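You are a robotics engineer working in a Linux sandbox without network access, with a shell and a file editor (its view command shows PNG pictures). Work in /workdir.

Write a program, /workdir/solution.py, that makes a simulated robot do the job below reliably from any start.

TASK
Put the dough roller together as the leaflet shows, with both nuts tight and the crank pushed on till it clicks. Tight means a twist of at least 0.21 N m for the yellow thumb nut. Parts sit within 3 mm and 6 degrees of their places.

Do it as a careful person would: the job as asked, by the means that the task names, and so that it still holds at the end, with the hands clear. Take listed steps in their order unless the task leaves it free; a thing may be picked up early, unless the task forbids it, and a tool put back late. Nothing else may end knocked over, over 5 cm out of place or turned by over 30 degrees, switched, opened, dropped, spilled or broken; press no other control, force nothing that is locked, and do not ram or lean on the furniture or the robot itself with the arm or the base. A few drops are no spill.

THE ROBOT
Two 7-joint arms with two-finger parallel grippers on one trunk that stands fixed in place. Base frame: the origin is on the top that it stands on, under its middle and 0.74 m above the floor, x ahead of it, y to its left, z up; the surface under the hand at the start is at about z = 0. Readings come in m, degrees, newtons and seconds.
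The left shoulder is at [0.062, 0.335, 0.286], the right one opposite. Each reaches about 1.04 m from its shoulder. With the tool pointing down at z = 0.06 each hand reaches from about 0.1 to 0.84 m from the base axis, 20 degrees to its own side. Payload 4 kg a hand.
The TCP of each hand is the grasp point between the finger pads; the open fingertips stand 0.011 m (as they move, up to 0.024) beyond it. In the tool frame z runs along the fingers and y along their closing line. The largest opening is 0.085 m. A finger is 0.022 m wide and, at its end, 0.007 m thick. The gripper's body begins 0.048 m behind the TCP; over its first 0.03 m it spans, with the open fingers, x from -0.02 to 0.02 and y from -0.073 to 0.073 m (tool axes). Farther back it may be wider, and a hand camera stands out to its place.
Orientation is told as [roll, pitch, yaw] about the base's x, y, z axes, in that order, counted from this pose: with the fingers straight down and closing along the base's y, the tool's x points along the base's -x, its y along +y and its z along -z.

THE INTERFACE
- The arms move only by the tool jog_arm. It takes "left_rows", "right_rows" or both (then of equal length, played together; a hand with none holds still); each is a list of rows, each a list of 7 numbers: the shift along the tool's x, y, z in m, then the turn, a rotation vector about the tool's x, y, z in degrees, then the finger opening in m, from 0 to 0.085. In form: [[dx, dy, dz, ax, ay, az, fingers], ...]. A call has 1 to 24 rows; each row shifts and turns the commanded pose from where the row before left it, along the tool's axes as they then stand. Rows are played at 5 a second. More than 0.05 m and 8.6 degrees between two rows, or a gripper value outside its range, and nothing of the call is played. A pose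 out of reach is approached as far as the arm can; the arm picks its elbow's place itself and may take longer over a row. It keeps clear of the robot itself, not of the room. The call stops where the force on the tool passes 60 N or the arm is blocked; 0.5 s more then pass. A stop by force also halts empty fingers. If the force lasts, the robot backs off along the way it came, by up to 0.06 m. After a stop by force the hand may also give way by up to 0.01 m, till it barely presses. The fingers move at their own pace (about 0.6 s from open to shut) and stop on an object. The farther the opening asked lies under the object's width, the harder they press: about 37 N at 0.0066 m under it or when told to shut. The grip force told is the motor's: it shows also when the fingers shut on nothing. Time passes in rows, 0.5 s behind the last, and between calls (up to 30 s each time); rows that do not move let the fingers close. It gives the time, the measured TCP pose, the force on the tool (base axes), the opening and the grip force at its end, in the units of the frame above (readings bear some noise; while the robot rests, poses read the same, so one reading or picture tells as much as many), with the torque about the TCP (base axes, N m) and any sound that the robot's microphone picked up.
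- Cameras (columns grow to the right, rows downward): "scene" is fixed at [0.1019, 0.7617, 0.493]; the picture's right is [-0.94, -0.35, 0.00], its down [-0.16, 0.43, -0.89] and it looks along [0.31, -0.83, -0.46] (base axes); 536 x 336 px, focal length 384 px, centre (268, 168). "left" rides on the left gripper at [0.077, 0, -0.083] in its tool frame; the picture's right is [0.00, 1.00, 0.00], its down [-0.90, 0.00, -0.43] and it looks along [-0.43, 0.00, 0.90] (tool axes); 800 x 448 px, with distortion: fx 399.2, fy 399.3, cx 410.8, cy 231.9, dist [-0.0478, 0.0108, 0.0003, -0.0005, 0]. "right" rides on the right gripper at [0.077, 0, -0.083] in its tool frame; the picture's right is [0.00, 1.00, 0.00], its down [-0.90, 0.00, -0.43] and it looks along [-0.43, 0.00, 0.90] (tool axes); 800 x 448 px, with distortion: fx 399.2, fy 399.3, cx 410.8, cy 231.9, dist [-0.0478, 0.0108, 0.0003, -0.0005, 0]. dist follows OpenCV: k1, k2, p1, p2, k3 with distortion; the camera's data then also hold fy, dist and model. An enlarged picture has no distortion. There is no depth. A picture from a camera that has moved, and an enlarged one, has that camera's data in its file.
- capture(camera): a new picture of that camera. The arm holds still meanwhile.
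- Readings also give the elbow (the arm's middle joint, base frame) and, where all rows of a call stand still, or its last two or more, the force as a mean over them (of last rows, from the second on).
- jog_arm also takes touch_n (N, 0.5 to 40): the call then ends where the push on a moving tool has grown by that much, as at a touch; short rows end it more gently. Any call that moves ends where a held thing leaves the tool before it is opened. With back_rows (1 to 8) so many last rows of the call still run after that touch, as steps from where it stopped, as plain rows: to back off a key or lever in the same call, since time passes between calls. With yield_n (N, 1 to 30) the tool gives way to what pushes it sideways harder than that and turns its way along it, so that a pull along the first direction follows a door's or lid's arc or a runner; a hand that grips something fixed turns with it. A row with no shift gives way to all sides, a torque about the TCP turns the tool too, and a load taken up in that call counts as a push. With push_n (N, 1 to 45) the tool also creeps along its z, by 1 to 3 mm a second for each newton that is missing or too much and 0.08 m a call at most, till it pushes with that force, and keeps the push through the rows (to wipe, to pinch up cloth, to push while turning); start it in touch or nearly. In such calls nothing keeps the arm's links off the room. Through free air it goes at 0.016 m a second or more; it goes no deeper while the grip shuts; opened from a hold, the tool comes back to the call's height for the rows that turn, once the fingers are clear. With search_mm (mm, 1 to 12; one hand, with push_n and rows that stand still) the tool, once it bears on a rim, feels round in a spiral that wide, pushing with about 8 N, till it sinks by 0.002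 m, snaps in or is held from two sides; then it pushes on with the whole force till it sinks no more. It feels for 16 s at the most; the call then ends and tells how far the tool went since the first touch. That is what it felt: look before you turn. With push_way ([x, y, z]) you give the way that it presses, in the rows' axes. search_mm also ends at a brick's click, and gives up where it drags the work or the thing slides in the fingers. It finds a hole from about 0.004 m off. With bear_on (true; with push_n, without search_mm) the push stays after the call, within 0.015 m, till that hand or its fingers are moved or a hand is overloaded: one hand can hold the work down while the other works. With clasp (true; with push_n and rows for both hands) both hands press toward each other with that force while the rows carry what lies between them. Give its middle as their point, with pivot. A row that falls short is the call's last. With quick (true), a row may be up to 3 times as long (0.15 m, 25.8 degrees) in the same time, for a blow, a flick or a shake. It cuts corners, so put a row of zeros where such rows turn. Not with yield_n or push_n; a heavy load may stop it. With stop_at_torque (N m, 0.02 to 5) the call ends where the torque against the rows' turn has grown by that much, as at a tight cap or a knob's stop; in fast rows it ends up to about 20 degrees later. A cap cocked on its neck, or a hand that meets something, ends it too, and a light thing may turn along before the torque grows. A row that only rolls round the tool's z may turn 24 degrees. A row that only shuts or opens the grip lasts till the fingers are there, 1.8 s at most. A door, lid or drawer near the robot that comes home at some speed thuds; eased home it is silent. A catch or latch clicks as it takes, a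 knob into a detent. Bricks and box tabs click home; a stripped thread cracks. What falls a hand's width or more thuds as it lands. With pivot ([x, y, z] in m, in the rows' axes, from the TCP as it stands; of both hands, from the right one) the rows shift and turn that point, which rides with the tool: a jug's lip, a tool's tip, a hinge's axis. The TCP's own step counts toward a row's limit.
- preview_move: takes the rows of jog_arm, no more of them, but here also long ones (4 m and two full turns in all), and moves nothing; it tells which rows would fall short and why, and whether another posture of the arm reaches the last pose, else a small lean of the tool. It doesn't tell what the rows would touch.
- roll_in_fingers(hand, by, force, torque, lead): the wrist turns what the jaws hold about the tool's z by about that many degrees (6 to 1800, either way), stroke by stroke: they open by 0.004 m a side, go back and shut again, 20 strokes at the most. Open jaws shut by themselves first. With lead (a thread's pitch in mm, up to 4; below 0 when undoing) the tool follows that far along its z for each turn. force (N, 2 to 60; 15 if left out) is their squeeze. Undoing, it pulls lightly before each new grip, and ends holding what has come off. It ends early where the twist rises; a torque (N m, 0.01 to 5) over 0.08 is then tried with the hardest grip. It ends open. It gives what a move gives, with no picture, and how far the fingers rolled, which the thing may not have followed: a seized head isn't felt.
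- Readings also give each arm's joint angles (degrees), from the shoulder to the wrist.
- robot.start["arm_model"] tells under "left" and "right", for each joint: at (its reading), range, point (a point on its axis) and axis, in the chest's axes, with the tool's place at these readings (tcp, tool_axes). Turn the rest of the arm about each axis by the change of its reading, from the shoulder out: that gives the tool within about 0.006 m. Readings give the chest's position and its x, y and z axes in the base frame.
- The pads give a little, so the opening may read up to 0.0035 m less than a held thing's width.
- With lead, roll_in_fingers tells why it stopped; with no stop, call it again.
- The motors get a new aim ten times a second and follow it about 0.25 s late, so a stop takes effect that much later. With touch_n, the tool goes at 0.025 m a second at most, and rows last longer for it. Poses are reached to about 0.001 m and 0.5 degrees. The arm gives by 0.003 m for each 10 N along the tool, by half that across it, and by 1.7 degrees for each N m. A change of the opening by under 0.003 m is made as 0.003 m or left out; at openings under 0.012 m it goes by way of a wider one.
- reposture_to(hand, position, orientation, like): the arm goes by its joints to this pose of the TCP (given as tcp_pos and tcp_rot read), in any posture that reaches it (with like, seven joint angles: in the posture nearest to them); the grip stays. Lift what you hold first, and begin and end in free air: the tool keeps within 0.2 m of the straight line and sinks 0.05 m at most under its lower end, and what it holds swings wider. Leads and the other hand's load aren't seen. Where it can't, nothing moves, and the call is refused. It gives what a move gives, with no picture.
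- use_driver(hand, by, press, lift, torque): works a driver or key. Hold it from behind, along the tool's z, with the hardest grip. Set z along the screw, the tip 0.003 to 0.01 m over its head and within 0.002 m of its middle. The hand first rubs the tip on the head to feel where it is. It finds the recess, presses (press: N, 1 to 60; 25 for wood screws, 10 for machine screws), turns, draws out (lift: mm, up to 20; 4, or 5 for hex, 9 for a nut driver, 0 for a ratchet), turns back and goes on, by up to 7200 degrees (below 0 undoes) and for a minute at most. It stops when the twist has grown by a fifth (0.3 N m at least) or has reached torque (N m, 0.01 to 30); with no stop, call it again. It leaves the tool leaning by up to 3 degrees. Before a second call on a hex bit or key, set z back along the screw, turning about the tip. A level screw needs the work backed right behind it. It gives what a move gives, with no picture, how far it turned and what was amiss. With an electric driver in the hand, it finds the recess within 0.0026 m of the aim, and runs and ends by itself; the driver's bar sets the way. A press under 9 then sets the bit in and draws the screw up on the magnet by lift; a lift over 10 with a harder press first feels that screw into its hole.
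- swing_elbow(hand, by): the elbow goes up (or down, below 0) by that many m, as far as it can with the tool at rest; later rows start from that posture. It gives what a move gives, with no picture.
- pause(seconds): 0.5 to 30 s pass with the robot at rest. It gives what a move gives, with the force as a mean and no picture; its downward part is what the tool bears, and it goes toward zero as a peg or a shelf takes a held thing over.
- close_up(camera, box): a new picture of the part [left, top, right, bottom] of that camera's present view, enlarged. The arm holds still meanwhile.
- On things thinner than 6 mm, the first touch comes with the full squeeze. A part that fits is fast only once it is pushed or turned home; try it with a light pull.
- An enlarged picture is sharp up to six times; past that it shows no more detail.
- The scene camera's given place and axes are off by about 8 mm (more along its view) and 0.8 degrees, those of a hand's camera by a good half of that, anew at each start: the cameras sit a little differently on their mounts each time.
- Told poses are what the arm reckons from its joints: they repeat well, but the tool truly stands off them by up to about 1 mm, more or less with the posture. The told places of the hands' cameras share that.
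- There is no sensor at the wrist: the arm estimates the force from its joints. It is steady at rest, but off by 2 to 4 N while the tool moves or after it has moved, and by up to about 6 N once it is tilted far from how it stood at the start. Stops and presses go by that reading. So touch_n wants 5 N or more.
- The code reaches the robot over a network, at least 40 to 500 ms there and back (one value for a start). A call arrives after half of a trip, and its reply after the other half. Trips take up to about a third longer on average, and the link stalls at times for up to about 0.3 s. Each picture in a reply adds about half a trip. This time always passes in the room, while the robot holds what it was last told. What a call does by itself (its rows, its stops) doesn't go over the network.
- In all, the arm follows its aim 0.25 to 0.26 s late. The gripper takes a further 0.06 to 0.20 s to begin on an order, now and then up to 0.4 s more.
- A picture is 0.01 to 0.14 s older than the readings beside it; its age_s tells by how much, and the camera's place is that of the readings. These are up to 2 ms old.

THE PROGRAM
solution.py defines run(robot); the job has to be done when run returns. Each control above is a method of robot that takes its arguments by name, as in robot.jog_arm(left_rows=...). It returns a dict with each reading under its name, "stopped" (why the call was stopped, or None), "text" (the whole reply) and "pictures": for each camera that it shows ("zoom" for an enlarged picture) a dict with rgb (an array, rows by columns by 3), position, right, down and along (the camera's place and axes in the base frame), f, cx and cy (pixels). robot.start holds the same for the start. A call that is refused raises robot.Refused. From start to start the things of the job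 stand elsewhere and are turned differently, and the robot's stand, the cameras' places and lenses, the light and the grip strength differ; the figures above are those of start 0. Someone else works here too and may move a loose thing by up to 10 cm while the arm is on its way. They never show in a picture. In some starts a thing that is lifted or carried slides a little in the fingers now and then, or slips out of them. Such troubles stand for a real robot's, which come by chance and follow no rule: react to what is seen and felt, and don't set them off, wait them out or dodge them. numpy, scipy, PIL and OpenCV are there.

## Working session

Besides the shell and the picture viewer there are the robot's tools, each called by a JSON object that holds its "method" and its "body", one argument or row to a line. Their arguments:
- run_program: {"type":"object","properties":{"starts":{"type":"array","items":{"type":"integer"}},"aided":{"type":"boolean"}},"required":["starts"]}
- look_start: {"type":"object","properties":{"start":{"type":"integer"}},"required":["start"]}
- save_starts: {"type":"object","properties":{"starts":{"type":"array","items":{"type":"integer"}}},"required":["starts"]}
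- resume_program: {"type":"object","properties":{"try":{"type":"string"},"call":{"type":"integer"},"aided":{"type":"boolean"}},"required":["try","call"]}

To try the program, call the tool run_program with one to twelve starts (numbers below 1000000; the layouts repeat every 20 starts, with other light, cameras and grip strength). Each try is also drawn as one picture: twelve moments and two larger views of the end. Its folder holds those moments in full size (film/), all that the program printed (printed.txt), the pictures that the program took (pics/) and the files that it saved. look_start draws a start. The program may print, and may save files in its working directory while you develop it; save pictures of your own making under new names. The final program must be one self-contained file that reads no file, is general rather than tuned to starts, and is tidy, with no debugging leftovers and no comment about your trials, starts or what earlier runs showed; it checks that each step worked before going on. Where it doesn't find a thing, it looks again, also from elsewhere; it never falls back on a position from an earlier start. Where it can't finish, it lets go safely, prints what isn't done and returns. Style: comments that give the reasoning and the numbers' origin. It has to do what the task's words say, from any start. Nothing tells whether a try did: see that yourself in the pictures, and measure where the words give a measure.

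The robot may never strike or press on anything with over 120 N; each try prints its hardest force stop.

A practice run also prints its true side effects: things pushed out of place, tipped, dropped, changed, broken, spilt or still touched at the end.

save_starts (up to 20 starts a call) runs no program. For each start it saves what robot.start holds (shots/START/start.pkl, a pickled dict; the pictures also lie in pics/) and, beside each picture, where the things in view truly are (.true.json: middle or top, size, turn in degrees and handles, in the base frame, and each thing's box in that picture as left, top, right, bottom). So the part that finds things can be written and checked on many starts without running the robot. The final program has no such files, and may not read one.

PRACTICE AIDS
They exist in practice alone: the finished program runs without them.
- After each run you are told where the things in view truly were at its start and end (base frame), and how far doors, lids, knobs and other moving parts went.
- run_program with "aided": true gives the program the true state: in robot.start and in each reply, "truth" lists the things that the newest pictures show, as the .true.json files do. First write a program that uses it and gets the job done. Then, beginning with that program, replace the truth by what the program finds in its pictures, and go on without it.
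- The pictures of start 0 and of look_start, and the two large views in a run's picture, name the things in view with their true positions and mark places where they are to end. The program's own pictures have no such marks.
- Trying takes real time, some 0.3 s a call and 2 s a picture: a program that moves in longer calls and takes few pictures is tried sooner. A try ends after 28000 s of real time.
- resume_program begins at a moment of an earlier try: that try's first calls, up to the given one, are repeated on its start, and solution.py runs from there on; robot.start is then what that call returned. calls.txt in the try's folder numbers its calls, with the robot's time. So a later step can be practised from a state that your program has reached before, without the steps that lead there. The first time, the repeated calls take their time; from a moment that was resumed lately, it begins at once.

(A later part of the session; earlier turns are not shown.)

```bash
cd /workdir && cat src/e_find.py src/f_cell.py
```

```text
# ---------------------------------------------------------------- finding things by colour and outline

def hues(rgb):
    """Red and blue against green, as logarithms: shade cancels out, and a colour cast only shifts them."""
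    logs = np.log(rgb + 8)
    return logs[..., [0, 2]] - logs[..., 1:2]


def table_hue(views):
    """The brown table fills most of the upper half of a picture from above."""
    return np.median(np.vstack([hues(view.rgb[60:280:3, 100:700:3]).reshape(-1, 2) for view in views]), axis=0)


def colour_masks(view):
    """Which pixels have each shade. The limits lie in the gaps between the materials' hues, taken from the table's."""
    red, blue = np.moveaxis(hues(view.rgb) - view.table_hue, -1, 0)
    masks = {'green': (red < -0.32) & (blue < 0.22), 'blue': (blue > 0.3) & (red < -0.05),
             'red': (red > 0.28) & (blue > -0.35), 'yellow': (blue < -0.14) & (red + 0.45 * blue < -0.19),
             'table': (np.abs(red) < 0.12) & (np.abs(red + blue) < 0.09)}
    masks['yellow'] &= ~masks['green']
    masks['wood'] = (red + blue < -0.13) & (blue < -0.1) & ~masks['yellow'] & ~masks['green']
    masks['white'] = masks['steel'] = masks['dark'] = (red < -0.11) & (red > -0.32) & (blue > -0.06) & (blue < 0.3)
    return masks


def blobs(mask):
    """(area, middle pixel, mask) of each patch, the largest first."""
    mask = cv2.morphologyEx(mask.astype(np.uint8), cv2.MORPH_OPEN, np.ones((3, 3), np.uint8))
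    mask = cv2.morphologyEx(mask, cv2.MORPH_CLOSE, np.ones((5, 5), np.uint8))
    _, labels, stats, middles = cv2.connectedComponentsWithStats(mask)
    for label in 1 + np.argsort(-stats[1:, cv2.CC_STAT_AREA]):
        yield stats[label, cv2.CC_STAT_AREA], middles[label], labels == label


class Stencil:
    """A shape's silhouette and a thin ring round it, drawn coarsely, to be laid over a colour mask."""

    def __init__(self, view, shape, pose, scale, shades):
        polygons = list(view.polygons(shape, pose))
        self.corner = np.floor(np.min([polygon.min(0) for polygon, _ in polygons], axis=0) * scale) - 4
        size = (np.max([polygon.max(0) for polygon, _ in polygons], axis=0) * scale - self.corner + 5).astype(int)
        whole = filled([polygon * scale - self.corner for polygon, _ in polygons], size)
        self.inner = filled([polygon * scale - self.corner for polygon, shade in polygons if shade in shades], size)
        self.ring = cv2.dilate(whole, np.ones((7, 7), np.uint8)) - cv2.dilate(whole, np.ones((3, 3), np.uint8))


class Evidence:
    """Where one picture shows a shade, where it shows something else, and where it is blind."""

    def __init__(self, view, shade, screens):
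        if view.masks is None:
            view.masks, view.robot_mask = colour_masks(view), view.paint_robot(0.002)
        view.screens = screens
        self.shades = {other for other, mask in view.masks.items() if mask is view.masks[shade]}
        # The shade counts even over a known thing, unless that thing may have the same shade.
        covered, alike = (cv2.dilate(mask, np.ones((5, 5), np.uint8)) | view.robot_mask > 0
                          for mask in view.paint(screens, self.shades | {''}))
        self.view, self.mask = view, view.masks[shade] & ~alike
        blind = covered & ~self.mask
        self.layers = np.dstack([self.mask, ~blind]).astype(np.float32)

    def shows(self, shape, pose, share=0.33):
        """Whether that share of the shape or more would be in sight there."""
        return self.view.faces(shape, pose) and self.overlap(shape, [pose], 0)[0][1] > share

    def overlap(self, shape, poses, reach):
        """Each pose slid level, by up to reach pixels, to where its silhouette covers the shade best: a list of
        (intersection over union, share in sight, pose)."""
        view = self.view
        depth = apply(inv(view.pose) @ poses[0], shape.middle)[2]
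        # Some 50 cells across the shape are enough, and quick.
        scale = min(1.0, 25 * depth / (view.f * shape.radius))
        small = cv2.resize(self.layers, None, fx=scale, fy=scale, interpolation=cv2.INTER_AREA)
        reach, results = int(reach * scale), []
        for pose in poses:
            stencil = Stencil(view, shape, pose, scale, self.shades)
            cut = np.array([[1, 0, reach - stencil.corner[0]], [0, 1, reach - stencil.corner[1]]], np.float32)
            window = cv2.warpAffine(small, cut, np.add(stencil.inner.shape[::-1], 2 * reach), flags=cv2.INTER_NEAREST)
            hit, seen, spilt = (cv2.matchTemplate(np.ascontiguousarray(window[..., layer]), kernel.astype(np.float32), cv2.TM_CCORR)
                                for layer, kernel in ((0, stencil.inner), (1, stencil.inner), (0, stencil.ring)))
            area = max(float(stencil.inner.sum()), 1.0)
            # Hidden stretches count a little against a place, or a speck at the picture's rim would do.
            score = hit / (seen + 2 * spilt + 0.2 * (area - seen))
            row, column = np.unravel_index(score.argmax(), score.shape)
            middle = apply(pose, shape.middle)
            moved = view.on_level(view.project(middle) + np.array([column - reach, row - reach]) / scale, middle[2])
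            results.append((score[row, column], seen[row, column] / area, shift(*(moved - middle)) @ pose))
        return results


Sighting = collections.namedtuple('Sighting', 'score kind pose')


def judged(evidences, kind, pose, reach_mm):
    """The pose fitted to all pictures that show its place, with a score (0..1) for colour and outline together."""
    shape = kind.shape
    evidences = [each for each in evidences if each.shows(shape, pose)]
    if not evidences:
        return Sighting(0.0, kind, pose)
    pose, quality = fit([each.view for each in evidences], shape, pose, spread(5, 0, 0, 8), reach_mm, 150)
    overlaps, seen = np.array([each.overlap(shape, [pose], 0)[0][:2] for each in evidences]).T
    # Parts are laid out in their first rest: any other must fit clearly better to be believed.
    favour = 1.0 if kind.rank(pose) == 0 else 0.88
    return Sighting(favour * np.average(overlaps, weights=seen ** 2 + 1e-6) * np.sqrt(quality * seen.max()), kind, pose)


def guesses(evidence, kind, rests, pixel, reach):
    """The likelier ways for a part of this kind to lie at that pixel."""
    trials = []
    for rest in rests:
        middle = apply(rest, kind.shape.middle)
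        spot = evidence.view.on_level(pixel, middle[2])
        poses = [shift(*spot[:2]) @ turn(z=yaw) @ shift(*-middle[:2]) @ rest for yaw in kind.headings(rest)]
        found = sorted(evidence.overlap(kind.shape, poses, reach), key=lambda result: -result[0])
        trials += found[:4 if rest is kind.rests[0] else 2]
    least = max(0.3, max(overlap for overlap, _, _ in trials) - 0.15)
    found = [judged([evidence], kind, pose, 3 + 40 * kind.shape.radius) for overlap, _, pose in trials if overlap > least]
    least = max([0.2] + [0.7 * sighting.score for sighting in found])
    return [sighting for sighting in found if sighting.score > least]


def sightings(views, screens, kind, rests, wanted):
    """What the pictures show of this kind, beside the screens and at the places that wanted(point) allows."""
    evidences, single = [Evidence(view, kind.shade, screens) for view in views], []
    for evidence in evidences:
        for area, pixel, _ in itertools.takewhile(lambda blob: blob[0] > 40, blobs(evidence.mask)):
            view = evidence.view
            spot = view.on_level(pixel, 0.015)
            size = view.f * kind.shape.radius / max(apply(inv(view.pose), spot)[2], 0.05)
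            # A silhouette covers from an eighth to most of the circle round its shape; patches may run together.
            if 0.2 < area / size ** 2 < 12 and wanted(spot):
                single += guesses(evidence, kind, rests, pixel, max(0.5 * size, np.sqrt(area) - size))
    # A second picture settles what one leaves open, such as a roller's height or a corner taken for a block.
    tried = []
    for sighting in sorted(single, key=lambda sighting: -sighting.score):
        if not any(kind.same(sighting.pose, pose, 0.005, 10) for pose in tried):
            tried.append(sighting.pose)
    found = [judged(evidences, kind, pose, 3) for pose in tried]
    return [each for each in found if each.score > 0.25 and wanted(apply(each.pose, kind.shape.middle))]


def find_frame(view):
    """The frame is the largest green thing."""
    evidence = Evidence(view, 'green', [])
    for area, pixel, _ in blobs(evidence.mask):
        if area > 3000:
            poses = [shift(*view.on_level(pixel, 0.03)[:2]) @ turn(z=yaw) for yaw in range(0, 360, 10)]
            for _ in range(2):
                poses = [pose for _, _, pose in sorted(evidence.overlap(FRAME, poses, 40), key=lambda r: -r[0])[:6]]
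            pose, quality = max((fit([view], FRAME, pose, spread(10, 6, 0.6, 5), 12) for pose in poses), key=lambda r: r[1])
            return shift(*pose[:2, 3]) @ turn(z=heading(pose)) if quality > 0.45 else None
        break
    return None


def find_leaflet(view):
    """The leaflet is the large pale patch beyond the parts; its lower edge tells where it stands."""
    mask = colour_masks(view)['white'] & (view.paint_robot(0.008) == 0)
    for area, _, patch in blobs(mask):
        if area < 4000:
            break
        columns = np.flatnonzero(patch.any(0))
        lowest = patch.shape[0] - 1 - patch[::-1, columns].argmax(0)
        edge = view.on_level(np.column_stack([columns, lowest]), 0.003)[:, :2]
        # The longest straight stretch of the patch's near rim, tried for every degree of heading.
        best = None
        for yaw in range(-30, 31):
            local = edge @ turn(z=yaw)[:2, :2]
            on_line = local[np.abs(local[:, 0] - np.percentile(local[:, 0], 5)) < 0.004]
            if best is None or len(on_line) > len(best[1]):
                best = yaw, on_line
        yaw, line = best
        if abs(np.ptp(line[:, 1]) - 2 * LEAFLET.half[1]) < 0.02:
            pose = turn(z=yaw) @ shift(line[:, 0].mean(), (line[:, 1].min() + line[:, 1].max()) / 2, 0.003)
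            return pose @ turn(y=LEAFLET_LEAN)
    return None


def table_limits(views):
    """(lowest, highest) x and y of the table's top, as far as the pictures show it."""
    xs, ys = np.arange(-0.2, 0.9, 0.005), np.arange(-0.9, 0.9, 0.005)
    grid = np.stack(np.meshgrid(xs, ys, [0.0], indexing='ij'), -1)[:, :, 0]
    brown = np.zeros(grid.shape[:2], bool)
    for view in views:
        pixels = view.project(grid)
        mask = colour_masks(view)['table'] & (view.paint_robot(0.002) == 0)
        brown |= view.inside(pixels) & (view.sample(mask.astype(np.float32), pixels) > 0.5)
    # Opening with a 35 mm square drops specks and stripes of like colour; the table is the largest patch left.
    _, _, top = next(blobs(cv2.morphologyEx(brown.astype(np.uint8), cv2.MORPH_OPEN, np.ones((7, 7), np.uint8))))
    rows, columns = xs[top.sum(1) > 30], ys[top.sum(0) > 30]
    return np.array([[rows[0], columns[0]], [rows[-1], columns[-1]]])


# ---------------------------------------------------------------- the workplace

# The mast between the arms (mm): its round foot, its neck, its bracket and its pole, which leans back by 12 degrees.
MAST = Shape([box((-47, 47), (-30, 30), (0, 48)), box((-30, 30), (-47, 47), (0, 48)), box((-40, 40), (-40, 40), (0, 48)),
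              box((-38, 38), (-28, 28), (48, 85)), box((-130, 74), (-27, 27), (84, 108)),
              *[box((-15 - 0.21 * z, 36 - 0.21 * z), (-16, 16), (z, z + 140)) for z in range(108, 800, 140)]])


class Cell:
    """The robot, and what is known of the things around it."""

    def __init__(self, robot):
        self.robot, self.reading, self.still = robot, robot.start, False
        self.arms = [Arm(self, name) for name in ('left', 'right')]
        self.frame = self.table = None
        self.walls, self.fixtures = [], [(MAST, np.eye(4))]
        self.loose, self.mounted = [], []

    def act(self, control, **arguments):
        try:
            self.reading = getattr(self.robot, control)(**arguments)
        except self.robot.Refused as refusal:
            raise Trouble(f'{control} was refused: {refusal}') from refusal
        self.still = False
        return self.reading

    def settle(self):
        """The arm creeps for a second after a move, and a picture is older than its readings."""
        if not self.still:
            self.act('pause', seconds=1.2)
            self.still = True

    def other(self, arm):
        return self.arms[arm is self.arms[0]]

    def bodies(self, without=None):
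        frame = [] if self.frame is None else [(FRAME, self.frame)]
        return self.fixtures + frame + [part.body for part in self.loose + self.mounted if part is not without]

    def set_table(self, limits):
        """The walls rise where the table ends, on the right and on the far side."""
        self.table = limits
        right, far = limits[0, 1] / MM, limits[1, 0] / MM
        self.walls = [(Shape([box((-1000, 1000), (right - 200, right), (0, 1500)),
                              box((far, far + 200), (-1000, 1000), (0, 1500))]), np.eye(4))]
        for arm in self.arms:
            arm.park_at(max(arm.side * 0.47, limits[0, 1] + 0.14))

    def on_table(self, point, margin=0.015):
        return np.all(point[:2] > self.table[0] + margin) and np.all(point[:2] < self.table[1] - margin)

    def gap(self, arm, joints, bodies, others, opening=None, tool=None):
        """How far the arm at these joints keeps from the bodies, from the other arm's balls and from itself."""
        near, far, hand = arm.balls(joints, opening, tool)
        # The links' outlines are known less well than the hand's, hence 10 mm more for them.
        links = np.vstack([near, far]) + [0, 0, 0, 0.01]
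        whole = np.vstack([links, hand])
        return min(gap_to_bodies(whole, bodies + self.walls), gap_to_balls(whole, others) - 0.01, gap_to_balls(hand, near) - 0.01,
                   (far[:, 2] - far[:, 3]).min() - 0.01)

    def way_gap(self, arm, poses):
        """The least gap, load included, along the way through these poses, and the greatest that its ends allow."""
        stops = [arm.joints] + [arm.solve(pose) for pose in poses]
        if any(joints is None for joints in stops):
            return -1.0, 0.0
        bodies, others, gaps = self.bodies(), self.other(arm).outline_balls(), []
        for start, end in itertools.pairwise(stops):
            for joints in np.linspace(start, end, int(np.abs(end - start)[:6].max() / 2.5 + abs(end - start)[6] / 12) + 2):
                tool = arm.chain(joints)[2]
                gap = min(self.gap(arm, joints, bodies, others), tool[2, 3] - 0.03)
                if arm.load:
                    load = placed(tool @ arm.held, arm.load.kind.balls)
                    robot = np.vstack([others, arm.balls(joints)[0]])
                    gap = min(gap, gap_to_bodies(load, bodies + self.walls), gap_to_balls(load, robot), load[:, 2].min())
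                gaps.append(gap)
        return min(gaps), min(gaps[0], gaps[-1])

    def travel(self, arm, target):
        """Bring the hand through free air to the target: directly, or else over the top of things."""
        def overhead(pose, z):
            lifted = raised(pose, max(z - pose[2, 3], 0))
            if arm.solve(lifted) is None:
                # Straight above is out of reach, so turn the hand upright at an easy distance from the shoulder.
                out = apply(pose, [0, 0, -arm.lengths[2]])[:2] - arm.shoulder[:2]
                out *= np.clip(np.linalg.norm(out), 0.3, 0.45) / np.linalg.norm(out)
                across = np.degrees(np.arctan2(pose[1, 1], pose[0, 1]))
                lifted = shift(*(arm.shoulder[:2] + out), z) @ turn(z=across - 90) @ TOOL_DOWN
            return lifted

        if arm.solve(target) is None:
            raise Trouble(f'the {arm.name} hand cannot reach there')
        start, heights = arm.pose, (0.18, 0.26, 0.33, 0.40)
        routes = [[target]] + [[overhead(start, z), overhead(target, z), target] for z in heights]
        routes += [[overhead(start, z), arm.park, overhead(target, z), target] for z in heights]
        spares = []
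        for route in routes:
            least, allowed = self.way_gap(arm, route)
            # 30 mm leave room for a load that hangs askew; where the ends are tighter, the way may be as tight.
            spares.append(least - min(0.03, allowed - 0.002))
            if spares[-1] >= 0:
                break
        if max(spares) < -0.012:
            raise Trouble(f'no clear way for the {arm.name} hand')
        for pose in routes[int(np.argmax(spares))]:
            way = inv(arm.pose) @ pose
            if np.linalg.norm(rotvec(way)) > 5 or np.linalg.norm(pose[:2, 3] - arm.pose[:2, 3]) > 0.02:
                arm.swing(pose)
            elif np.linalg.norm(way[:3, 3]) > 0.002:
                arm.line(pose)

    def take_turn(self, arm):
        """One arm works at a time; the other waits at its side."""
        other = self.other(arm)
        if np.linalg.norm(other.pose[:3, 3] - other.park[:3, 3]) > 0.02:
            self.travel(other, other.park)

    def unfold(self):
        """From any starting posture to the parking places, above the 0.27 m of the leaflet."""
        for arm in self.arms:
            arm.line(raised(arm.pose, max(0.39 - arm.pose[2, 3], 0)))
        # The hand that is farther out to its side goes first, so that it is out of the other's way.
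        for arm in sorted(self.arms, key=lambda arm: -arm.side * arm.pose[1, 3]):
            arm.swing(arm.park)
```

```bash
cd /workdir && cat src/g_survey.py src/h_plan.py
```

```text
# ---------------------------------------------------------------- keeping track of the things

KIT = collections.Counter(step.kind for step in STEPS)


def overlapping(part, other):
    """Two parts cannot be in one place: true where either reaches 3 mm into the other's boxes, seen from above."""
    def reaches(a, b):
        points = apply(a.pose, a.kind.balls[:, :3])
        points[:, 2] += b.middle[2] - a.middle[2]
        return b.kind.shape.distance(b.pose, np.vstack([points, [*a.middle[:2], b.middle[2]]])).min() < -3 * MM

    return np.linalg.norm(part.middle[:2] - other.middle[:2]) < 0.015 or reaches(part, other) or reaches(other, part)


class Survey:
    """Finds the frame and the parts, and keeps the list of loose parts up to date."""

    def __init__(self, cell):
        self.cell = cell
        # Kinds of which a part has fallen or gone missing, and so may lie any way up.
        self.upset = set()

    def look_from(self, arm, poses, points=None):
        """Pictures from those of the poses that the arm can get to."""
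        for pose in poses:
            joints = arm.solve(pose)
            if joints is not None:
                self.cell.take_turn(arm)
                if self.cell.gap(arm, joints, self.cell.bodies(), self.cell.other(arm).outline_balls()) > 0.015:
                    self.cell.travel(arm, pose)
                    yield arm.look(points)

    def begin(self):
        cell = self.cell
        cell.unfold()
        # Two pictures from half a metre cover an arm's half of the table, from the arm's foot to the far wall.
        views = {}
        for arm in cell.arms:
            y = arm.side * 0.25
            views[arm] = list(self.look_from(arm, [vantage([0.40, y, 0], 0.55, 180, 90), vantage([0.12, y, 0], 0.52, 180, 70)]))
            arm.table_hue = table_hue(views[arm])
            for view in views[arm]:
                view.table_hue = arm.table_hue
        limits = table_limits(sum(views.values(), []))
        # Toward the robot the floor has the table's colour; the table ends with the mast's foot.
        limits[0, 0] = -0.08
        cell.set_table(limits)
        leaflet = None
        for arm, y in zip(itertools.cycle(cell.arms[::-1]), (0, 0, -0.12, 0.12)):
            for view in self.look_from(arm, [vantage([0.42, y, 0], 0.5, 180, 82)]):
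                views[arm].append(view)
                cell.frame = find_frame(view) if cell.frame is None else cell.frame
                leaflet = find_leaflet(view) if leaflet is None else leaflet
            if cell.frame is not None and leaflet is not None:
                break
        else:
            raise Trouble('the frame or the leaflet is not to be seen')
        cell.fixtures.append((LEAFLET, leaflet))
        for arm in cell.arms[::-1]:
            self.calibrate(arm)
            for view in views[arm]:
                view.correct(arm.optics)
        self.notice(sum(views.values(), []))
        self.search(list(KIT))
        rollers = [part.pose for part in cell.loose if part.kind in (STEEL, WOOD) and part.kind.rank(part.pose) == 0]
        if len(rollers) == 2:
            middle = (rollers[0][:2, 3] + rollers[1][:2, 3]) / 2
            cell.fixtures.append((ROLLER_REST, shift(*middle) @ turn(z=heading(rollers[0]))))

    def calibrate(self, arm):
        """Look at the frame from all round: that shows how the camera truly sits on the hand."""
        cell = self.cell
        bearing = np.degrees(np.arctan2(*(cell.frame[:3, 3] - arm.shoulder)[1::-1]))
        poses = [vantage(apply(cell.frame, [0.01, 0, 0.12]), 0.3, bearing + azimuth, elevation)
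                 for azimuth, elevation in ((90, 64.5), (180, 64.5), (180, 90), (180, 52), (270, 64.5))]
        views = list(self.look_from(arm, poses, apply(cell.frame, FRAME.corners)))
        fits = [(view, *fit([view], FRAME, cell.frame, spread(10, 8, 1, 1), 16)) for view in views]
        fits = [(view, pose) for view, pose, quality in fits if quality > 0.5]
        if len(fits) < 3:
            raise Trouble(f'the {arm.name} camera does not see the frame well')
        arm.optics, place, _ = calibrate([view for view, _ in fits], FRAME, [pose for _, pose in fits])
        cell.frame = shift(*place[:2, 3]) @ turn(z=heading(place))

    def missing(self, kind):
        cell = self.cell
        known = cell.loose + cell.mounted + [arm.load for arm in cell.arms if arm.load]
        return KIT[kind] - sum(part.kind is kind for part in known)

    def notice(self, views, share=0.6):
        """Check the loose parts that these pictures should show, and take up those that are new in them."""
        cell, confirmed = self.cell, []
        for part in list(cell.loose):
            kind = part.kind
            evidences = [Evidence(view, kind.shade, cell.bodies(part)) for view in views if view.faces(*part.body)]
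            if any(evidence.shows(*part.body, share) for evidence in evidences):
                # From afar the feed table and the steel roller look much the same either way round.
                middle = shift(*part.middle)
                poses = [part.pose] + [middle @ turn(z=180) @ inv(middle) @ part.pose] * (kind in (FEED, STEEL))
                sighting = max((judged(evidences, kind, pose, 6) for pose in poses), key=lambda sighting: sighting.score)
                if sighting.score > 0.25:
                    part.pose = sighting.pose
                    confirmed.append(part)
                else:
                    cell.loose.remove(part)
        found = [sighting for kind in KIT if self.missing(kind) or any(part.kind is kind for part in cell.loose)
                 for sighting in sightings(views, cell.bodies(), kind, kind.rests if kind in self.upset else kind.rests[:1],
                                           cell.on_table)]
        for score, kind, pose in sorted(found, key=lambda sighting: -sighting.score):
            new = Part(kind, pose)
            if any(overlapping(new, part) for part in cell.loose):
                continue
            if not self.missing(kind):
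                # One more than the kit has: then one that is out of sight has been moved here, by 10 cm at the most.
                moved = [part for part in cell.loose if part.kind is kind and part not in confirmed
                         and np.linalg.norm(part.middle - new.middle) < 0.12]
                if score < 0.5 or not moved:
                    continue
                cell.loose.remove(moved[0])
            cell.loose.append(new)
            confirmed.append(new)
        return confirmed

    def search(self, kinds, near=None):
        """Look closer, place after place, till no part of these kinds is missing."""
        cell = self.cell
        stations = []
        for arm in cell.arms:
            side = arm.side
            # Round the arm's foot and by the mast first: they hide most from above.
            for (x, y), azimuth, elevation in (((0.08, 0.5), 120, 62), ((0.08, 0.03), 215, 65), ((0.1, 0.2), 250, 70),
                                               ((0.25, 0.1), 180, 80), ((0.25, 0.42), 180, 80),
                                               ((0.45, 0.1), 180, 80), ((0.45, 0.42), 180, 80)):
                spot = np.array([x, side * y, 0])
                stations.append((arm, spot, vantage(spot, 0.42, side * azimuth, elevation)))
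        if near is not None:
            stations = [(arm, near, vantage(near * [1, 1, 0], 0.33, azimuth, 75)) for azimuth in (180, 110, 250)
                        for arm in cell.arms if arm.side * near[1] > -0.15] + stations
            stations.sort(key=lambda station: np.linalg.norm(station[1] - near))
        for any_way_up in (False, True):
            if any_way_up:
                self.upset.update(kind for kind in kinds if self.missing(kind))
            for arm, _, pose in stations:
                if not any(self.missing(kind) for kind in kinds):
                    return
                for view in self.look_from(arm, [pose]):
                    self.notice([view])


# ---------------------------------------------------------------- choosing a hand and a grip

# How to take a part: clearance is how far the fingers open beyond it on either side.
Take = collections.namedtuple('Take', 'cost arm part grip clearance')
# Where to bring it: to a goal in the frame, to be let go that high above it; or else to a pose on the table.
Plan = collections.namedtuple('Plan', 'cost take goal slide table_pose')
# How high the hand stays above a part to look at it, and how far each finger opens to let one go.
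HOVER, RELEASE = 0.07, 0.004


class Planner:
    """Rates the ways to do one step, as things stand. A cost of 1 is about as bad as a lean of 25 degrees."""

    def __init__(self, cell, step, failures):
        self.cell, self.step, self.failures = cell, step, failures
        # The other arm waits at its parking place meanwhile.
        self.others = {cell.other(arm): np.vstack(arm.balls(arm.solve(arm.park), WIDE)) for arm in cell.arms}
        self.seatings = {}

    def gap(self, arm, tool, opening, bodies):
        """How far the arm keeps from everything with its tool there; -1 where that is out of reach."""
        joints = arm.solve(tool)
        return -1.0 if joints is None else self.cell.gap(arm, joints, bodies, self.others[arm], opening, tool)

    @staticmethod
    def posture_cost(arm, tool):
        """An upright hand near its shoulder is placed most exactly, and joints at their limits cannot correct."""
        joints = arm.solve(tool)
        room = np.minimum(joints - arm.LOWEST, arm.HIGHEST - joints).min()
        return (tilt_of(tool) / 25) ** 2 + max(12 - room, 0) / 6 + np.linalg.norm(tool[:2, 3] - arm.shoulder[:2])

    def take(self, arm, part, pose, grip):
        """How to take the part, or set it down, at that pose on the table; None where it can't be done."""
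        tool = pose @ grip.pose
        # Fingers that lean across their closing line would push the part along the table.
        if tool[2, 2] > -0.45 or abs(tool[2, 1]) > 0.15 or arm.solve(tool) is None:
            return None
        hand, bodies, takes = placed(tool, hand_balls(round(grip.width / MM))), self.cell.bodies(part), []
        if (hand[:, 2] - hand[:, 3]).min() < 1.5 * MM:
            return None
        for clearance in (0.010, 0.005):
            gap, opening = 0.1, min(grip.width + 2 * clearance, WIDE)
            for height in (0, 0.025, 0.05, HOVER + 0.01):
                gap = min(gap, self.gap(arm, raised(tool, height), opening, bodies)) if gap > 0.003 else gap
            if gap > 0.003:
                cost = self.posture_cost(arm, tool) + max(0.015 - gap, 0) / 0.004 + (0.010 - clearance) / 0.005
                takes.append(Take(cost + 3 * self.failures[arm, id(grip)], arm, part, grip, clearance))
            if not -0.008 < gap < 0.015:
                break
        return min(takes, key=lambda take: take.cost, default=None)

    def seating(self, arm, grip):
        """The best (cost, goal, slide) for a part that is held so, or None."""
        if (arm, id(grip)) not in self.seatings:
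            rated = [found for goal in self.step.goals if (found := self.rate_goal(arm, grip, goal))]
            self.seatings[arm, id(grip)] = min(rated, key=lambda found: found[0], default=None)
        return self.seatings[arm, id(grip)]

    def rate_goal(self, arm, grip, goal):
        frame, bodies = self.cell.frame, self.cell.bodies()
        tools = [frame @ at(*waypoint) @ goal @ grip.pose for waypoint in self.step.waypoints]
        gap = min(self.gap(arm, tool, grip.width, bodies) for tool in tools)
        for slide in np.arange(0, self.step.slide + 1, 2) * MM if gap > 0.003 else ():
            tool = raised(frame @ goal @ grip.pose, slide)
            if min(self.gap(arm, tool, grip.width + spare, bodies) for spare in (2 * RELEASE, 0)) > 0.0025:
                return self.posture_cost(arm, tool) + slide / 0.015 + max(0.010 - gap, 0) / 0.004, goal, slide
        return None

    def direct(self, part, pose):
        """The best way to take the part from that pose straight to its seat, or None."""
        plans = []
        for arm, grip in itertools.product(self.cell.arms, part.kind.grips):
            if (take := self.take(arm, part, pose, grip)) and (seating := self.seating(arm, grip)):
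                plans.append(Plan(take.cost + seating[0], take, *seating[1:], None))
        return min(plans, key=lambda plan: plan.cost, default=None)

    def free_spots(self, arm, part):
        """Places with room for the part and an open hand, at a handy distance from the arm's shoulder."""
        grid = np.array([(x, y, 0.02) for x in np.arange(0.12, 0.52, 0.02) for y in np.arange(-0.6, 0.61, 0.02)])
        grid = grid[[self.cell.on_table(point, 0.16) for point in grid]]
        room = np.min([shape.distance(pose, grid) for shape, pose in self.cell.bodies(part)], axis=0) - part.kind.shape.radius
        reach = np.linalg.norm(grid[:, :2] - arm.shoulder[:2], axis=1)
        merit = np.minimum(room, 0.07) - 0.3 * np.abs(reach - 0.38) - 0.03 * np.linalg.norm(grid - part.middle, axis=1)
        spots = []
        for index in np.argsort(-merit):
            if room[index] > 0.01 and all(np.linalg.norm(grid[index, :2] - spot) > 0.07 for spot in spots):
                spots.append(grid[index, :2])
        return spots[:3]

    def via_table(self, part):
        """The best way to set the part down where it is handier: in the open, or turned to a better rest."""
        kind, plans = part.kind, []
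        takes = [take for arm, grip in itertools.product(self.cell.arms, kind.grips + kind.spare_grips)
                 if (take := self.take(arm, part, part.pose, grip))]
        onward = {}
        for rank in range(max(kind.rank(part.pose), 1)):
            rest = kind.rests[rank] if kind not in (STEEL, WOOD) else kind.rests[-1]
            middle = apply(rest, kind.shape.middle)
            for take in sorted(takes, key=lambda take: take.cost):
                if plans and take.cost > min(plan.cost for plan in plans) - 3:
                    break
                for spot in self.free_spots(take.arm, part):
                    poses = [shift(*spot) @ turn(z=yaw) @ shift(*-middle[:2]) @ rest for yaw in range(0, 360, 30)]
                    downs = [(down.cost, yaw) for yaw, pose in enumerate(poses) if (down := self.take(take.arm, part, pose, take.grip))]
                    for cost, yaw in sorted(downs)[:2]:
                        if rank == 0 and (*spot, yaw) not in onward:
                            onward[*spot, yaw] = self.direct(part, poses[yaw])
                        if rank > 0 or onward[*spot, yaw]:
                            later = onward[*spot, yaw].cost if rank == 0 else 10 * rank
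                            plans.append(Plan(take.cost + cost + later, take, None, 0.0, poses[yaw]))
            if plans:
                break
        return min(plans, key=lambda plan: plan.cost, default=None)

    def best(self, parts):
        for way in (lambda part: self.direct(part, part.pose), self.via_table):
            if plans := [plan for part in parts if (plan := way(part))]:
                return min(plans, key=lambda plan: plan.cost)
        raise Trouble(f'no hand can take the {self.step.kind.name} as it lies')
```

```bash
cd /workdir && cat src/i_hand.py tmp/tail_a.py tmp/tail_b.py tmp/spy.py tmp/build.py
```

```text
# ---------------------------------------------------------------- taking and placing

class Moved(Trouble):
    """The part is no longer where it was seen."""


def grip_slack(tool, pose, mm, degrees):
    """Slack for fit: the pads hold a part flat between them, so it can only slide and swivel in their plane."""
    shifts, turns = tool[:3, :3] * [mm * MM, 0.4 * MM, mm * MM], tool[:3, :3] * np.radians([0.5, degrees, 0.5])
    return np.block([[shifts, np.cross(turns.T, pose[:3, 3] - tool[:3, 3]).T], [np.zeros((3, 3)), turns]])


class Handling:
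    """One part's way from the table to its seat."""

    def __init__(self, survey, step, plan):
        self.survey, self.cell, self.step, self.plan = survey, survey.cell, step, plan
        self.arm, self.part, self.grip = plan.take.arm, plan.take.part, plan.take.grip
        self.kind = self.part.kind
        self.frame = self.cell.frame

    def pick(self):
        cell, arm, part, grip = self.cell, self.arm, self.part, self.grip
        planned = part.pose
        cell.take_turn(arm)
        arm.set_opening(grip.width + 2 * self.plan.take.clearance)
        cell.travel(arm, raised(planned @ grip.pose, HOVER))
        self.survey.notice([arm.look()])
        if part not in cell.loose or not self.kind.same(part.pose, planned, 0.005, 6):
            raise Moved(f'the {self.kind.name} lies otherwise than it seemed')
        tool = part.pose @ grip.pose
        arm.line(raised(tool, 0.045))
        if not arm.feel(tool, 10, 0.005):
            raise Trouble(f'the fingers met something beside the {self.kind.name}')
        self.survey.notice([arm.look()], 0.3)
        if part not in cell.loose or not self.kind.same(part.pose, tool @ inv(grip.pose), 0.004, 6):
            raise Moved(f'the {self.kind.name} is no longer between the fingers')
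        arm.set_opening(0)
        self.check_grip()
        cell.loose.remove(part)
        arm.load, arm.held = part, inv(grip.pose)
        arm.line(raised(tool, HOVER + 0.01), 0.012)
        self.check_grip()
        self.see_load(arm.look(apply(arm.pose @ arm.held, self.kind.shape.corners)))

    def check_grip(self):
        # The pads give by up to 3.5 mm.
        if not -0.0045 < self.arm.opening - self.grip.width < 0.002:
            raise Trouble(f'the {self.kind.name} is not between the fingers as meant')

    def see_load(self, view):
        """Measure how the part sits in the fingers."""
        arm, shape = self.arm, self.kind.shape
        view.screens = self.cell.bodies()
        tool = arm.pose
        pose, quality = fit([view], shape, tool @ arm.held, grip_slack(tool, tool @ arm.held, 2.5, 3), 4)
        arm.held = inv(tool) @ pose
        return quality

    def see_both(self):
        """The part and the frame in one picture, so that the camera's and the arm's errors are the same for both."""
        arm, cell = self.arm, self.cell
        pose = arm.pose @ arm.held
        corners = apply(pose, self.kind.shape.corners)
        view = arm.look(np.vstack([corners + [x, y, z] for x in (-0.02, 0.02) for y in (-0.02, 0.02) for z in (0, -0.03)]))
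        self.check_grip()
        self.see_load(view)
        view.screens = [part.body for part in cell.mounted] + [(self.kind.shape, arm.pose @ arm.held)]
        frame, quality = fit([view], FRAME, self.frame, spread(2, 0.7, 0.1, 0.3), 4)
        if quality > 0.3:
            self.frame = frame

    def tool_for(self, offset_mm):
        return self.frame @ at(*offset_mm) @ self.plan.goal @ inv(self.arm.held)

    def off_seat(self):
        """How far (mm, frame's axes) the held part is from its seat."""
        return ((inv(self.frame) @ self.arm.pose @ self.arm.held)[:3, 3] - self.plan.goal[:3, 3]) / MM

    def approach(self):
        first, *others = self.step.waypoints
        self.cell.travel(self.arm, self.tool_for(first))
        self.see_both()
        self.arm.line(self.tool_for(first), 0.01)
        for waypoint in others:
            if not self.arm.feel(self.tool_for(waypoint), 10, 0.005):
                raise Trouble(f'the {self.kind.name} caught on its way in')
            self.see_both()
            self.arm.home_in(self.tool_for(waypoint))

    def lower(self):
        """The clearances are about as small as the arm's errors, so a part may catch on a rim and need feeling in."""
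        arm, slide = self.arm, self.plan.slide / MM
        for _ in range(3):
            arm.feel(self.tool_for((0, 0, slide or -2)), 10)
            self.check_grip()
            if self.off_seat()[2] < slide + 2:
                return
            arm.work_in(-Z, 10)
            self.check_grip()
            if self.off_seat()[2] < slide + 2:
                return
        raise Trouble(f'the {self.kind.name} stuck on its way down')

    def let_go(self):
        arm = self.arm
        arm.set_opening(self.grip.width + 2 * RELEASE)
        arm.load = None

    def mount(self):
        self.approach()
        self.lower()
        self.let_go()
        self.part.pose = self.cell.frame @ self.plan.goal
        self.cell.mounted.append(self.part)
        self.leave()

    def leave(self):
        for waypoint in self.step.waypoints[::-1]:
            self.arm.line(self.tool_for(waypoint), 0.012)

    def set_down(self):
        arm, part = self.arm, self.part
        self.cell.travel(arm, raised(self.plan.table_pose @ inv(arm.held), HOVER))
        self.check_grip()
        self.see_load(arm.look(apply(arm.pose @ arm.held, self.kind.shape.corners)))
        tool = self.plan.table_pose @ inv(arm.held)
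        arm.line(raised(tool, 0.02))
        arm.feel(raised(tool, -0.002), 7, 0.003)
        self.let_go()
        part.pose = self.plan.table_pose
        self.cell.loose.append(part)
        arm.line(raised(tool, HOVER), 0.012)
        self.survey.notice([arm.look()])
_lower=Handling.lower
def lower(self):
    if SPY.start['left_tcp_pos'][0]*1e4%2>=1 or True:
        a=np.radians(SPY.n*77);o=np.array(self.step.waypoints[-1])+[1.6*np.cos(a),1.6*np.sin(a),0];log('INJECT',o)
        keep=self.frame;self.frame=keep@at(o[0],o[1],0);self.arm.line(self.tool_for(self.step.waypoints[-1]))
    _lower(self)
    self.frame=self.arm.pose@self.arm.held@inv(self.plan.goal);self.frame[2,3]=keep[2,3]
Handling.lower=lower
def run(robot):
    cell=Cell(Spy(robot));survey=Survey(cell)
    try:
        survey.begin();snapshot(cell,'s0')
        for i,step in enumerate(STEPS[:9]):
            failures=collections.Counter()
            for attempt in range(4):
                survey.search([step.kind])
                plan=Planner(cell,step,failures).best([p for p in cell.loose if p.kind is step.kind])
                log('PLAN',i,step.kind.name,plan.take.arm.name,round(plan.cost,1),plan.take.part.middle*1000,'tilt',round(tilt_of(plan.take.part.pose@plan.take.grip.pose)),'slide',plan.slide,'table' if plan.goal is None else '')
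                h=Handling(survey,step,plan)
                try: h.pick()
                except Moved as e: log('MOVED',e);h.arm.line(raised(h.arm.pose,.07));continue
                if plan.goal is None: h.set_down();continue
                h.mount();h.arm.look();logtruth(step.kind.name[:4]);break
            snapshot(cell,f's{i+1}')
    except Exception: log(traceback.format_exc())
def getready(survey,step):
    cell=survey.cell;failures=collections.Counter()
    for attempt in range(4):
        survey.search([step.kind])
        plan=Planner(cell,step,failures).best([p for p in cell.loose if p.kind is step.kind])
        log('PLAN',step.kind.name,plan.take.arm.name,round(plan.cost,1),plan.take.part.middle*1000,'tilt',round(tilt_of(plan.take.part.pose@plan.take.grip.pose)),'slide',plan.slide,'table' if plan.goal is None else '')
        h=Handling(survey,step,plan)
        try: h.pick()
        except Moved as e: log('MOVED',e);h.arm.line(raised(h.arm.pose,.07));continue
        if plan.goal is None: h.set_down();continue
        return h
def run(robot):
    cell=Cell(Spy(robot,STATE['n'],STATE['start']));restore(cell,STATE,robot.start);survey=Survey(cell)
    try:
        for i in(9,10):
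            h=getready(survey,STEPS[i]);a=h.arm
            h.approach();snapshot(cell,f'n{i}')
            a.feel(h.tool_for((0,0,0)),8);log('OFF',h.off_seat())
            a.look();logtruth('nut')
            for k in range(4):
                r=cell.act('roll_in_fingers',hand=a.name,by=1800 if i==10 else 720,lead=1.25,torque=0.3);a.order=a.opening
                log('OFF',h.off_seat());a.look(apply(cell.frame@h.plan.goal,NUT_SHAPE.corners*2));logtruth('nut')
                if r['stopped']:break
            h.let_go();h.part.pose=cell.frame@h.plan.goal;cell.mounted.append(h.part);a.line(raised(a.pose,.05))
            snapshot(cell,f's{i+1}')
        h=getready(survey,STEPS[11]);h.mount();h.arm.look();logtruth('feed');snapshot(cell,'s12')
    except Exception: log(traceback.format_exc())
import pickle,base64,traceback,time as _time
np.set_printoptions(precision=2,suppress=True,linewidth=220)
def log(*a): open('log.txt','a').write(' '.join(map(str,a))+'\n')
SHAPES={k.name:k.shape for k in KIT};SHAPES.update(frame=FRAME,mast=MAST,leaflet=LEAFLET,rest=ROLLER_REST)
KINDS={k.name:k for k in KIT};SNAME={id(v):k for k,v in SHAPES.items()}
_View=View.__init__;VIEWS=[]
def _init(self,picture,*a):
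    _View(self,picture,*a); self.picture=picture; self.n=SPY.n
View.__init__=_init
class Spy:
    def __init__(s,r,n=0,start=None):
        global SPY;SPY=s
        s._r=r; s.n=n; s.truth=[]; s.start=start or r.start; s.Refused=r.Refused
    def __getattr__(s,n):
        f=getattr(s._r,n)
        def g(**k):
            try: r=f(**k)
            except s._r.Refused as e: log('REFUSED',n,e); s.n+=1; raise
            s.n+=1
            if 'truth' in r: s.truth=r['truth']
            h=k.get('hand') or ('left' if 'left_rows' in k else 'right' if 'right_rows' in k else None)
            ex={a:b for a,b in k.items() if a not in('hand','left_rows','right_rows','position','orientation','like')}
            if h and n!='preview_move':
                rows=k.get(h+'_rows')
                log(f'  #{s.n} t{r["time"]:.0f} {n[:3]} {h[0]}',len(rows) if rows else '',ex or '',(np.array(r[h+'_tcp_pos'])*1000).round(1),np.array(r[h+'_tcp_rot']),'F',np.array(r[h+'_contact_force']),'M',np.array(r[h+'_moment']),'w',round(r[h+'_grip_width']*1000,1),r[h+'_grip_force'],
                    {a:b for a,b in r.items() if b is not None and not a.startswith(('left','right','chest','stopped ')) and a not in('time','text','pictures','truth')} or '')
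            if 'search_mm' in k or n=='roll_in_fingers' or 'sound' in r['text'].lower(): log('     TEXT',[l for l in r['text'].split('\n') if not l.startswith(('left_','right_','chest','time')) and 'joints allow' not in l])
            if n in('capture','close_up'): log(f'  #{s.n} {n}',ex)
            s.last=r
            return r
        return g
def save_view(v,bodies,tag):
    p={a:b for a,b in v.picture.items() if a!='rgb'};p['jpg']=cv2.imencode('.jpg',v.picture['rgb'],[1,95])[1]
    with open('fits.pkl','ab') as f: pickle.dump(dict(n=v.n,tag=tag,picture=p,pose=v.pose,f=v.f,hue=v.table_hue,robot=v.robot.astype(np.float32),bodies=[(SNAME[id(a)],b) for a,b in bodies],screens=[(SNAME[id(a)],b) for a,b in v.screens]),f)
def state(cell):
    st={k:v for k,v in SPY.start.items() if k not in('pictures','truth')};st['pictures']={c:{a:b for a,b in p.items() if a!='rgb'} for c,p in SPY.start['pictures'].items()}
    return dict(n=SPY.n,start=st,frame=cell.frame,table=cell.table,fixtures=[(SNAME[id(a)],b) for a,b in cell.fixtures],loose=[(p.kind.name,p.pose) for p in cell.loose],mounted=[(p.kind.name,p.pose) for p in cell.mounted],arms=[(tuple(a.optics),a.table_hue,a.order) for a in cell.arms])
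def snapshot(cell,tag):
    log('SNAP',tag,SPY.n)
    with open('states.pkl','ab') as f: pickle.dump((tag,state(cell)),f)
def restore(cell,st,reading):
    cell.reading=reading;cell.frame=st['frame'];cell.set_table(st['table']);cell.fixtures=[(SHAPES[a],b) for a,b in st['fixtures']]
    cell.loose=[Part(KINDS[a],b) for a,b in st['loose']];cell.mounted=[Part(KINDS[a],b) for a,b in st['mounted']]
    for a,(o,h,r) in zip(cell.arms,st['arms']): a.optics,a.table_hue,a.order=Optics(*o),h,r
_fit=fit
def fit(views,shape,pose,slack,reach,count=300):
    out,q=_fit(views,shape,pose,slack,reach,count)
    if count==300 and reach<10:
        import sys
        log('    fit',sys._getframe(1).f_code.co_name,SNAME[id(shape)],'q',round(q,2),'moved',((out-pose)[:3,3]*1000),rotvec(out@inv(pose)))
        save_view(views[0],[(shape,out)],SNAME[id(shape)])
    return out,q
_judged=judged
def judged(ev,kind,pose,reach):
    r=_judged(ev,kind,pose,reach)
    if reach==6: JUDGED.append(f'{kind.name[:5]}:{r.score:.2f}')
    return r
JUDGED=[]
_notice=Survey.notice
def notice(self,views,*a):
    before={id(p):(p.kind.name,p.middle) for p in self.cell.loose};t0=_time.process_time()
    r=_notice(self,views,*a);now={id(p) for p in self.cell.loose}
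    log('    notice',f'{_time.process_time()-t0:.1f}s',[JUDGED.pop(0) for _ in list(JUDGED)],'lost',[v for k,v in before.items() if k not in now],'new',[(p.kind.name,p.middle*1000,p.kind.rank(p.pose)) for p in self.cell.loose if id(p) not in before],'shifted',[(p.kind.name,(p.middle-before[id(p)][1])*1000) for p in r if id(p) in before and np.linalg.norm(p.middle-before[id(p)][1])>.002])
    for v in views: v.screens=[];save_view(v,[p.body for p in self.cell.loose],'notice')
    return r
Survey.notice=notice
def logtruth(word):
    for t in SPY.truth:
        if word in t['name']: log('    TRUTH',t['name'],t['centre'],t['yaw'],t['tilt'])
import glob,sys,pickle,base64
a=sys.argv[1:]
s=''.join(open(f).read() for f in sorted(glob.glob('/workdir/src/*.py')))
st=None
if a and a[0]=='-r':
    with open(a[1]+'/states.pkl','rb') as f:
        while True:
            tag,st=pickle.load(f)
            if tag==a[2]:break
    print('resume at call',st['n']);a=a[3:]
for f in a: s+='\n\n'+open(f).read()
if a: s+='\nSTATE='+(f'pickle.loads(base64.b64decode({base64.b64encode(pickle.dumps(st))!r}))' if st else 'None')+'\n'
open('/workdir/solution.py','w').write(s)
```

{"method": "resume_program", "body": {
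  "try": "012_start12",
  "call": 326,
  "aided": true
}}

```text
start 12: the program ran to its end; ended at 1150 s after 137 calls; force stops 0; side effects: none; picture: runs/013_start12/film.png
truly, at the start (base frame, m): white bearing block middle [0.245, 0.151, 0.013], turned -29.0 degrees; white bearing block middle [0.448, -0.459, 0.013], turned -14.0 degrees; red bearing block middle [0.23, 0.377, 0.021], turned 26.0 degrees; red bearing block middle [0.238, -0.229, 0.021], turned -109.0 degrees; blue bearing block middle [0.187, -0.091, 0.015], turned -125.0 degrees; blue bearing block middle [0.294, -0.228, 0.015], turned 16.0 degrees; steel roller middle [0.379, 0.229, 0.034], turned 11.0 degrees; wooden roller middle [0.455, 0.259, 0.034], turned 11.0 degrees; top plate middle [0.249, -0.441, 0.015], turned -159.0 degrees; feed table middle [0.461, -0.225, 0.013], turned -138.0 degrees; crank middle [0.533, -0.369, 0.012], turned -1.0 degrees; yellow thumb nut middle [0.103, -0.146, 0.009], turned -149.0 degrees; yellow thumb nut middle [0.313, -0.319, 0.009], turned 164.0 degrees; leaflet middle [0.647, -0.053, 0.133], turned -91.0 degrees; roller rest middle [0.416, 0.251, 0.018], turned -79.0 degrees; dough roller frame middle [0.315, -0.04, 0.084], turned -90.0 degrees
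truly, at the end (base frame, m): white bearing block middle [0.334, -0.115, 0.063], turned -90.0 degrees; white bearing block middle [0.335, 0.035, 0.063], turned 90.0 degrees; red bearing block middle [0.335, -0.116, 0.098], turned 90.0 degrees; red bearing block middle [0.335, 0.035, 0.098], turned -90.0 degrees; blue bearing block middle [0.334, 0.035, 0.134], turned -90.0 degrees; blue bearing block middle [0.335, -0.115, 0.134], turned 90.0 degrees; steel roller middle [0.334, -0.055, 0.076], turned 1.0 degrees; wooden roller middle [0.335, -0.039, 0.119], turned 180.0 degrees; top plate middle [0.336, -0.041, 0.165], turned 90.0 degrees; feed table middle [0.382, -0.263, 0.013], turned -138.0 degrees; crank middle [0.533, -0.369, 0.012], turned -1.0 degrees; yellow thumb nut middle [0.313, 0.035, 0.166], turned -168.0 degrees; yellow thumb nut middle [0.356, -0.115, 0.166], turned -180.0 degrees; dough roller frame middle [0.315, -0.04, 0.084], turned -90.0 degrees; leaflet middle [0.647, -0.053, 0.133], turned -91.0 degrees
```

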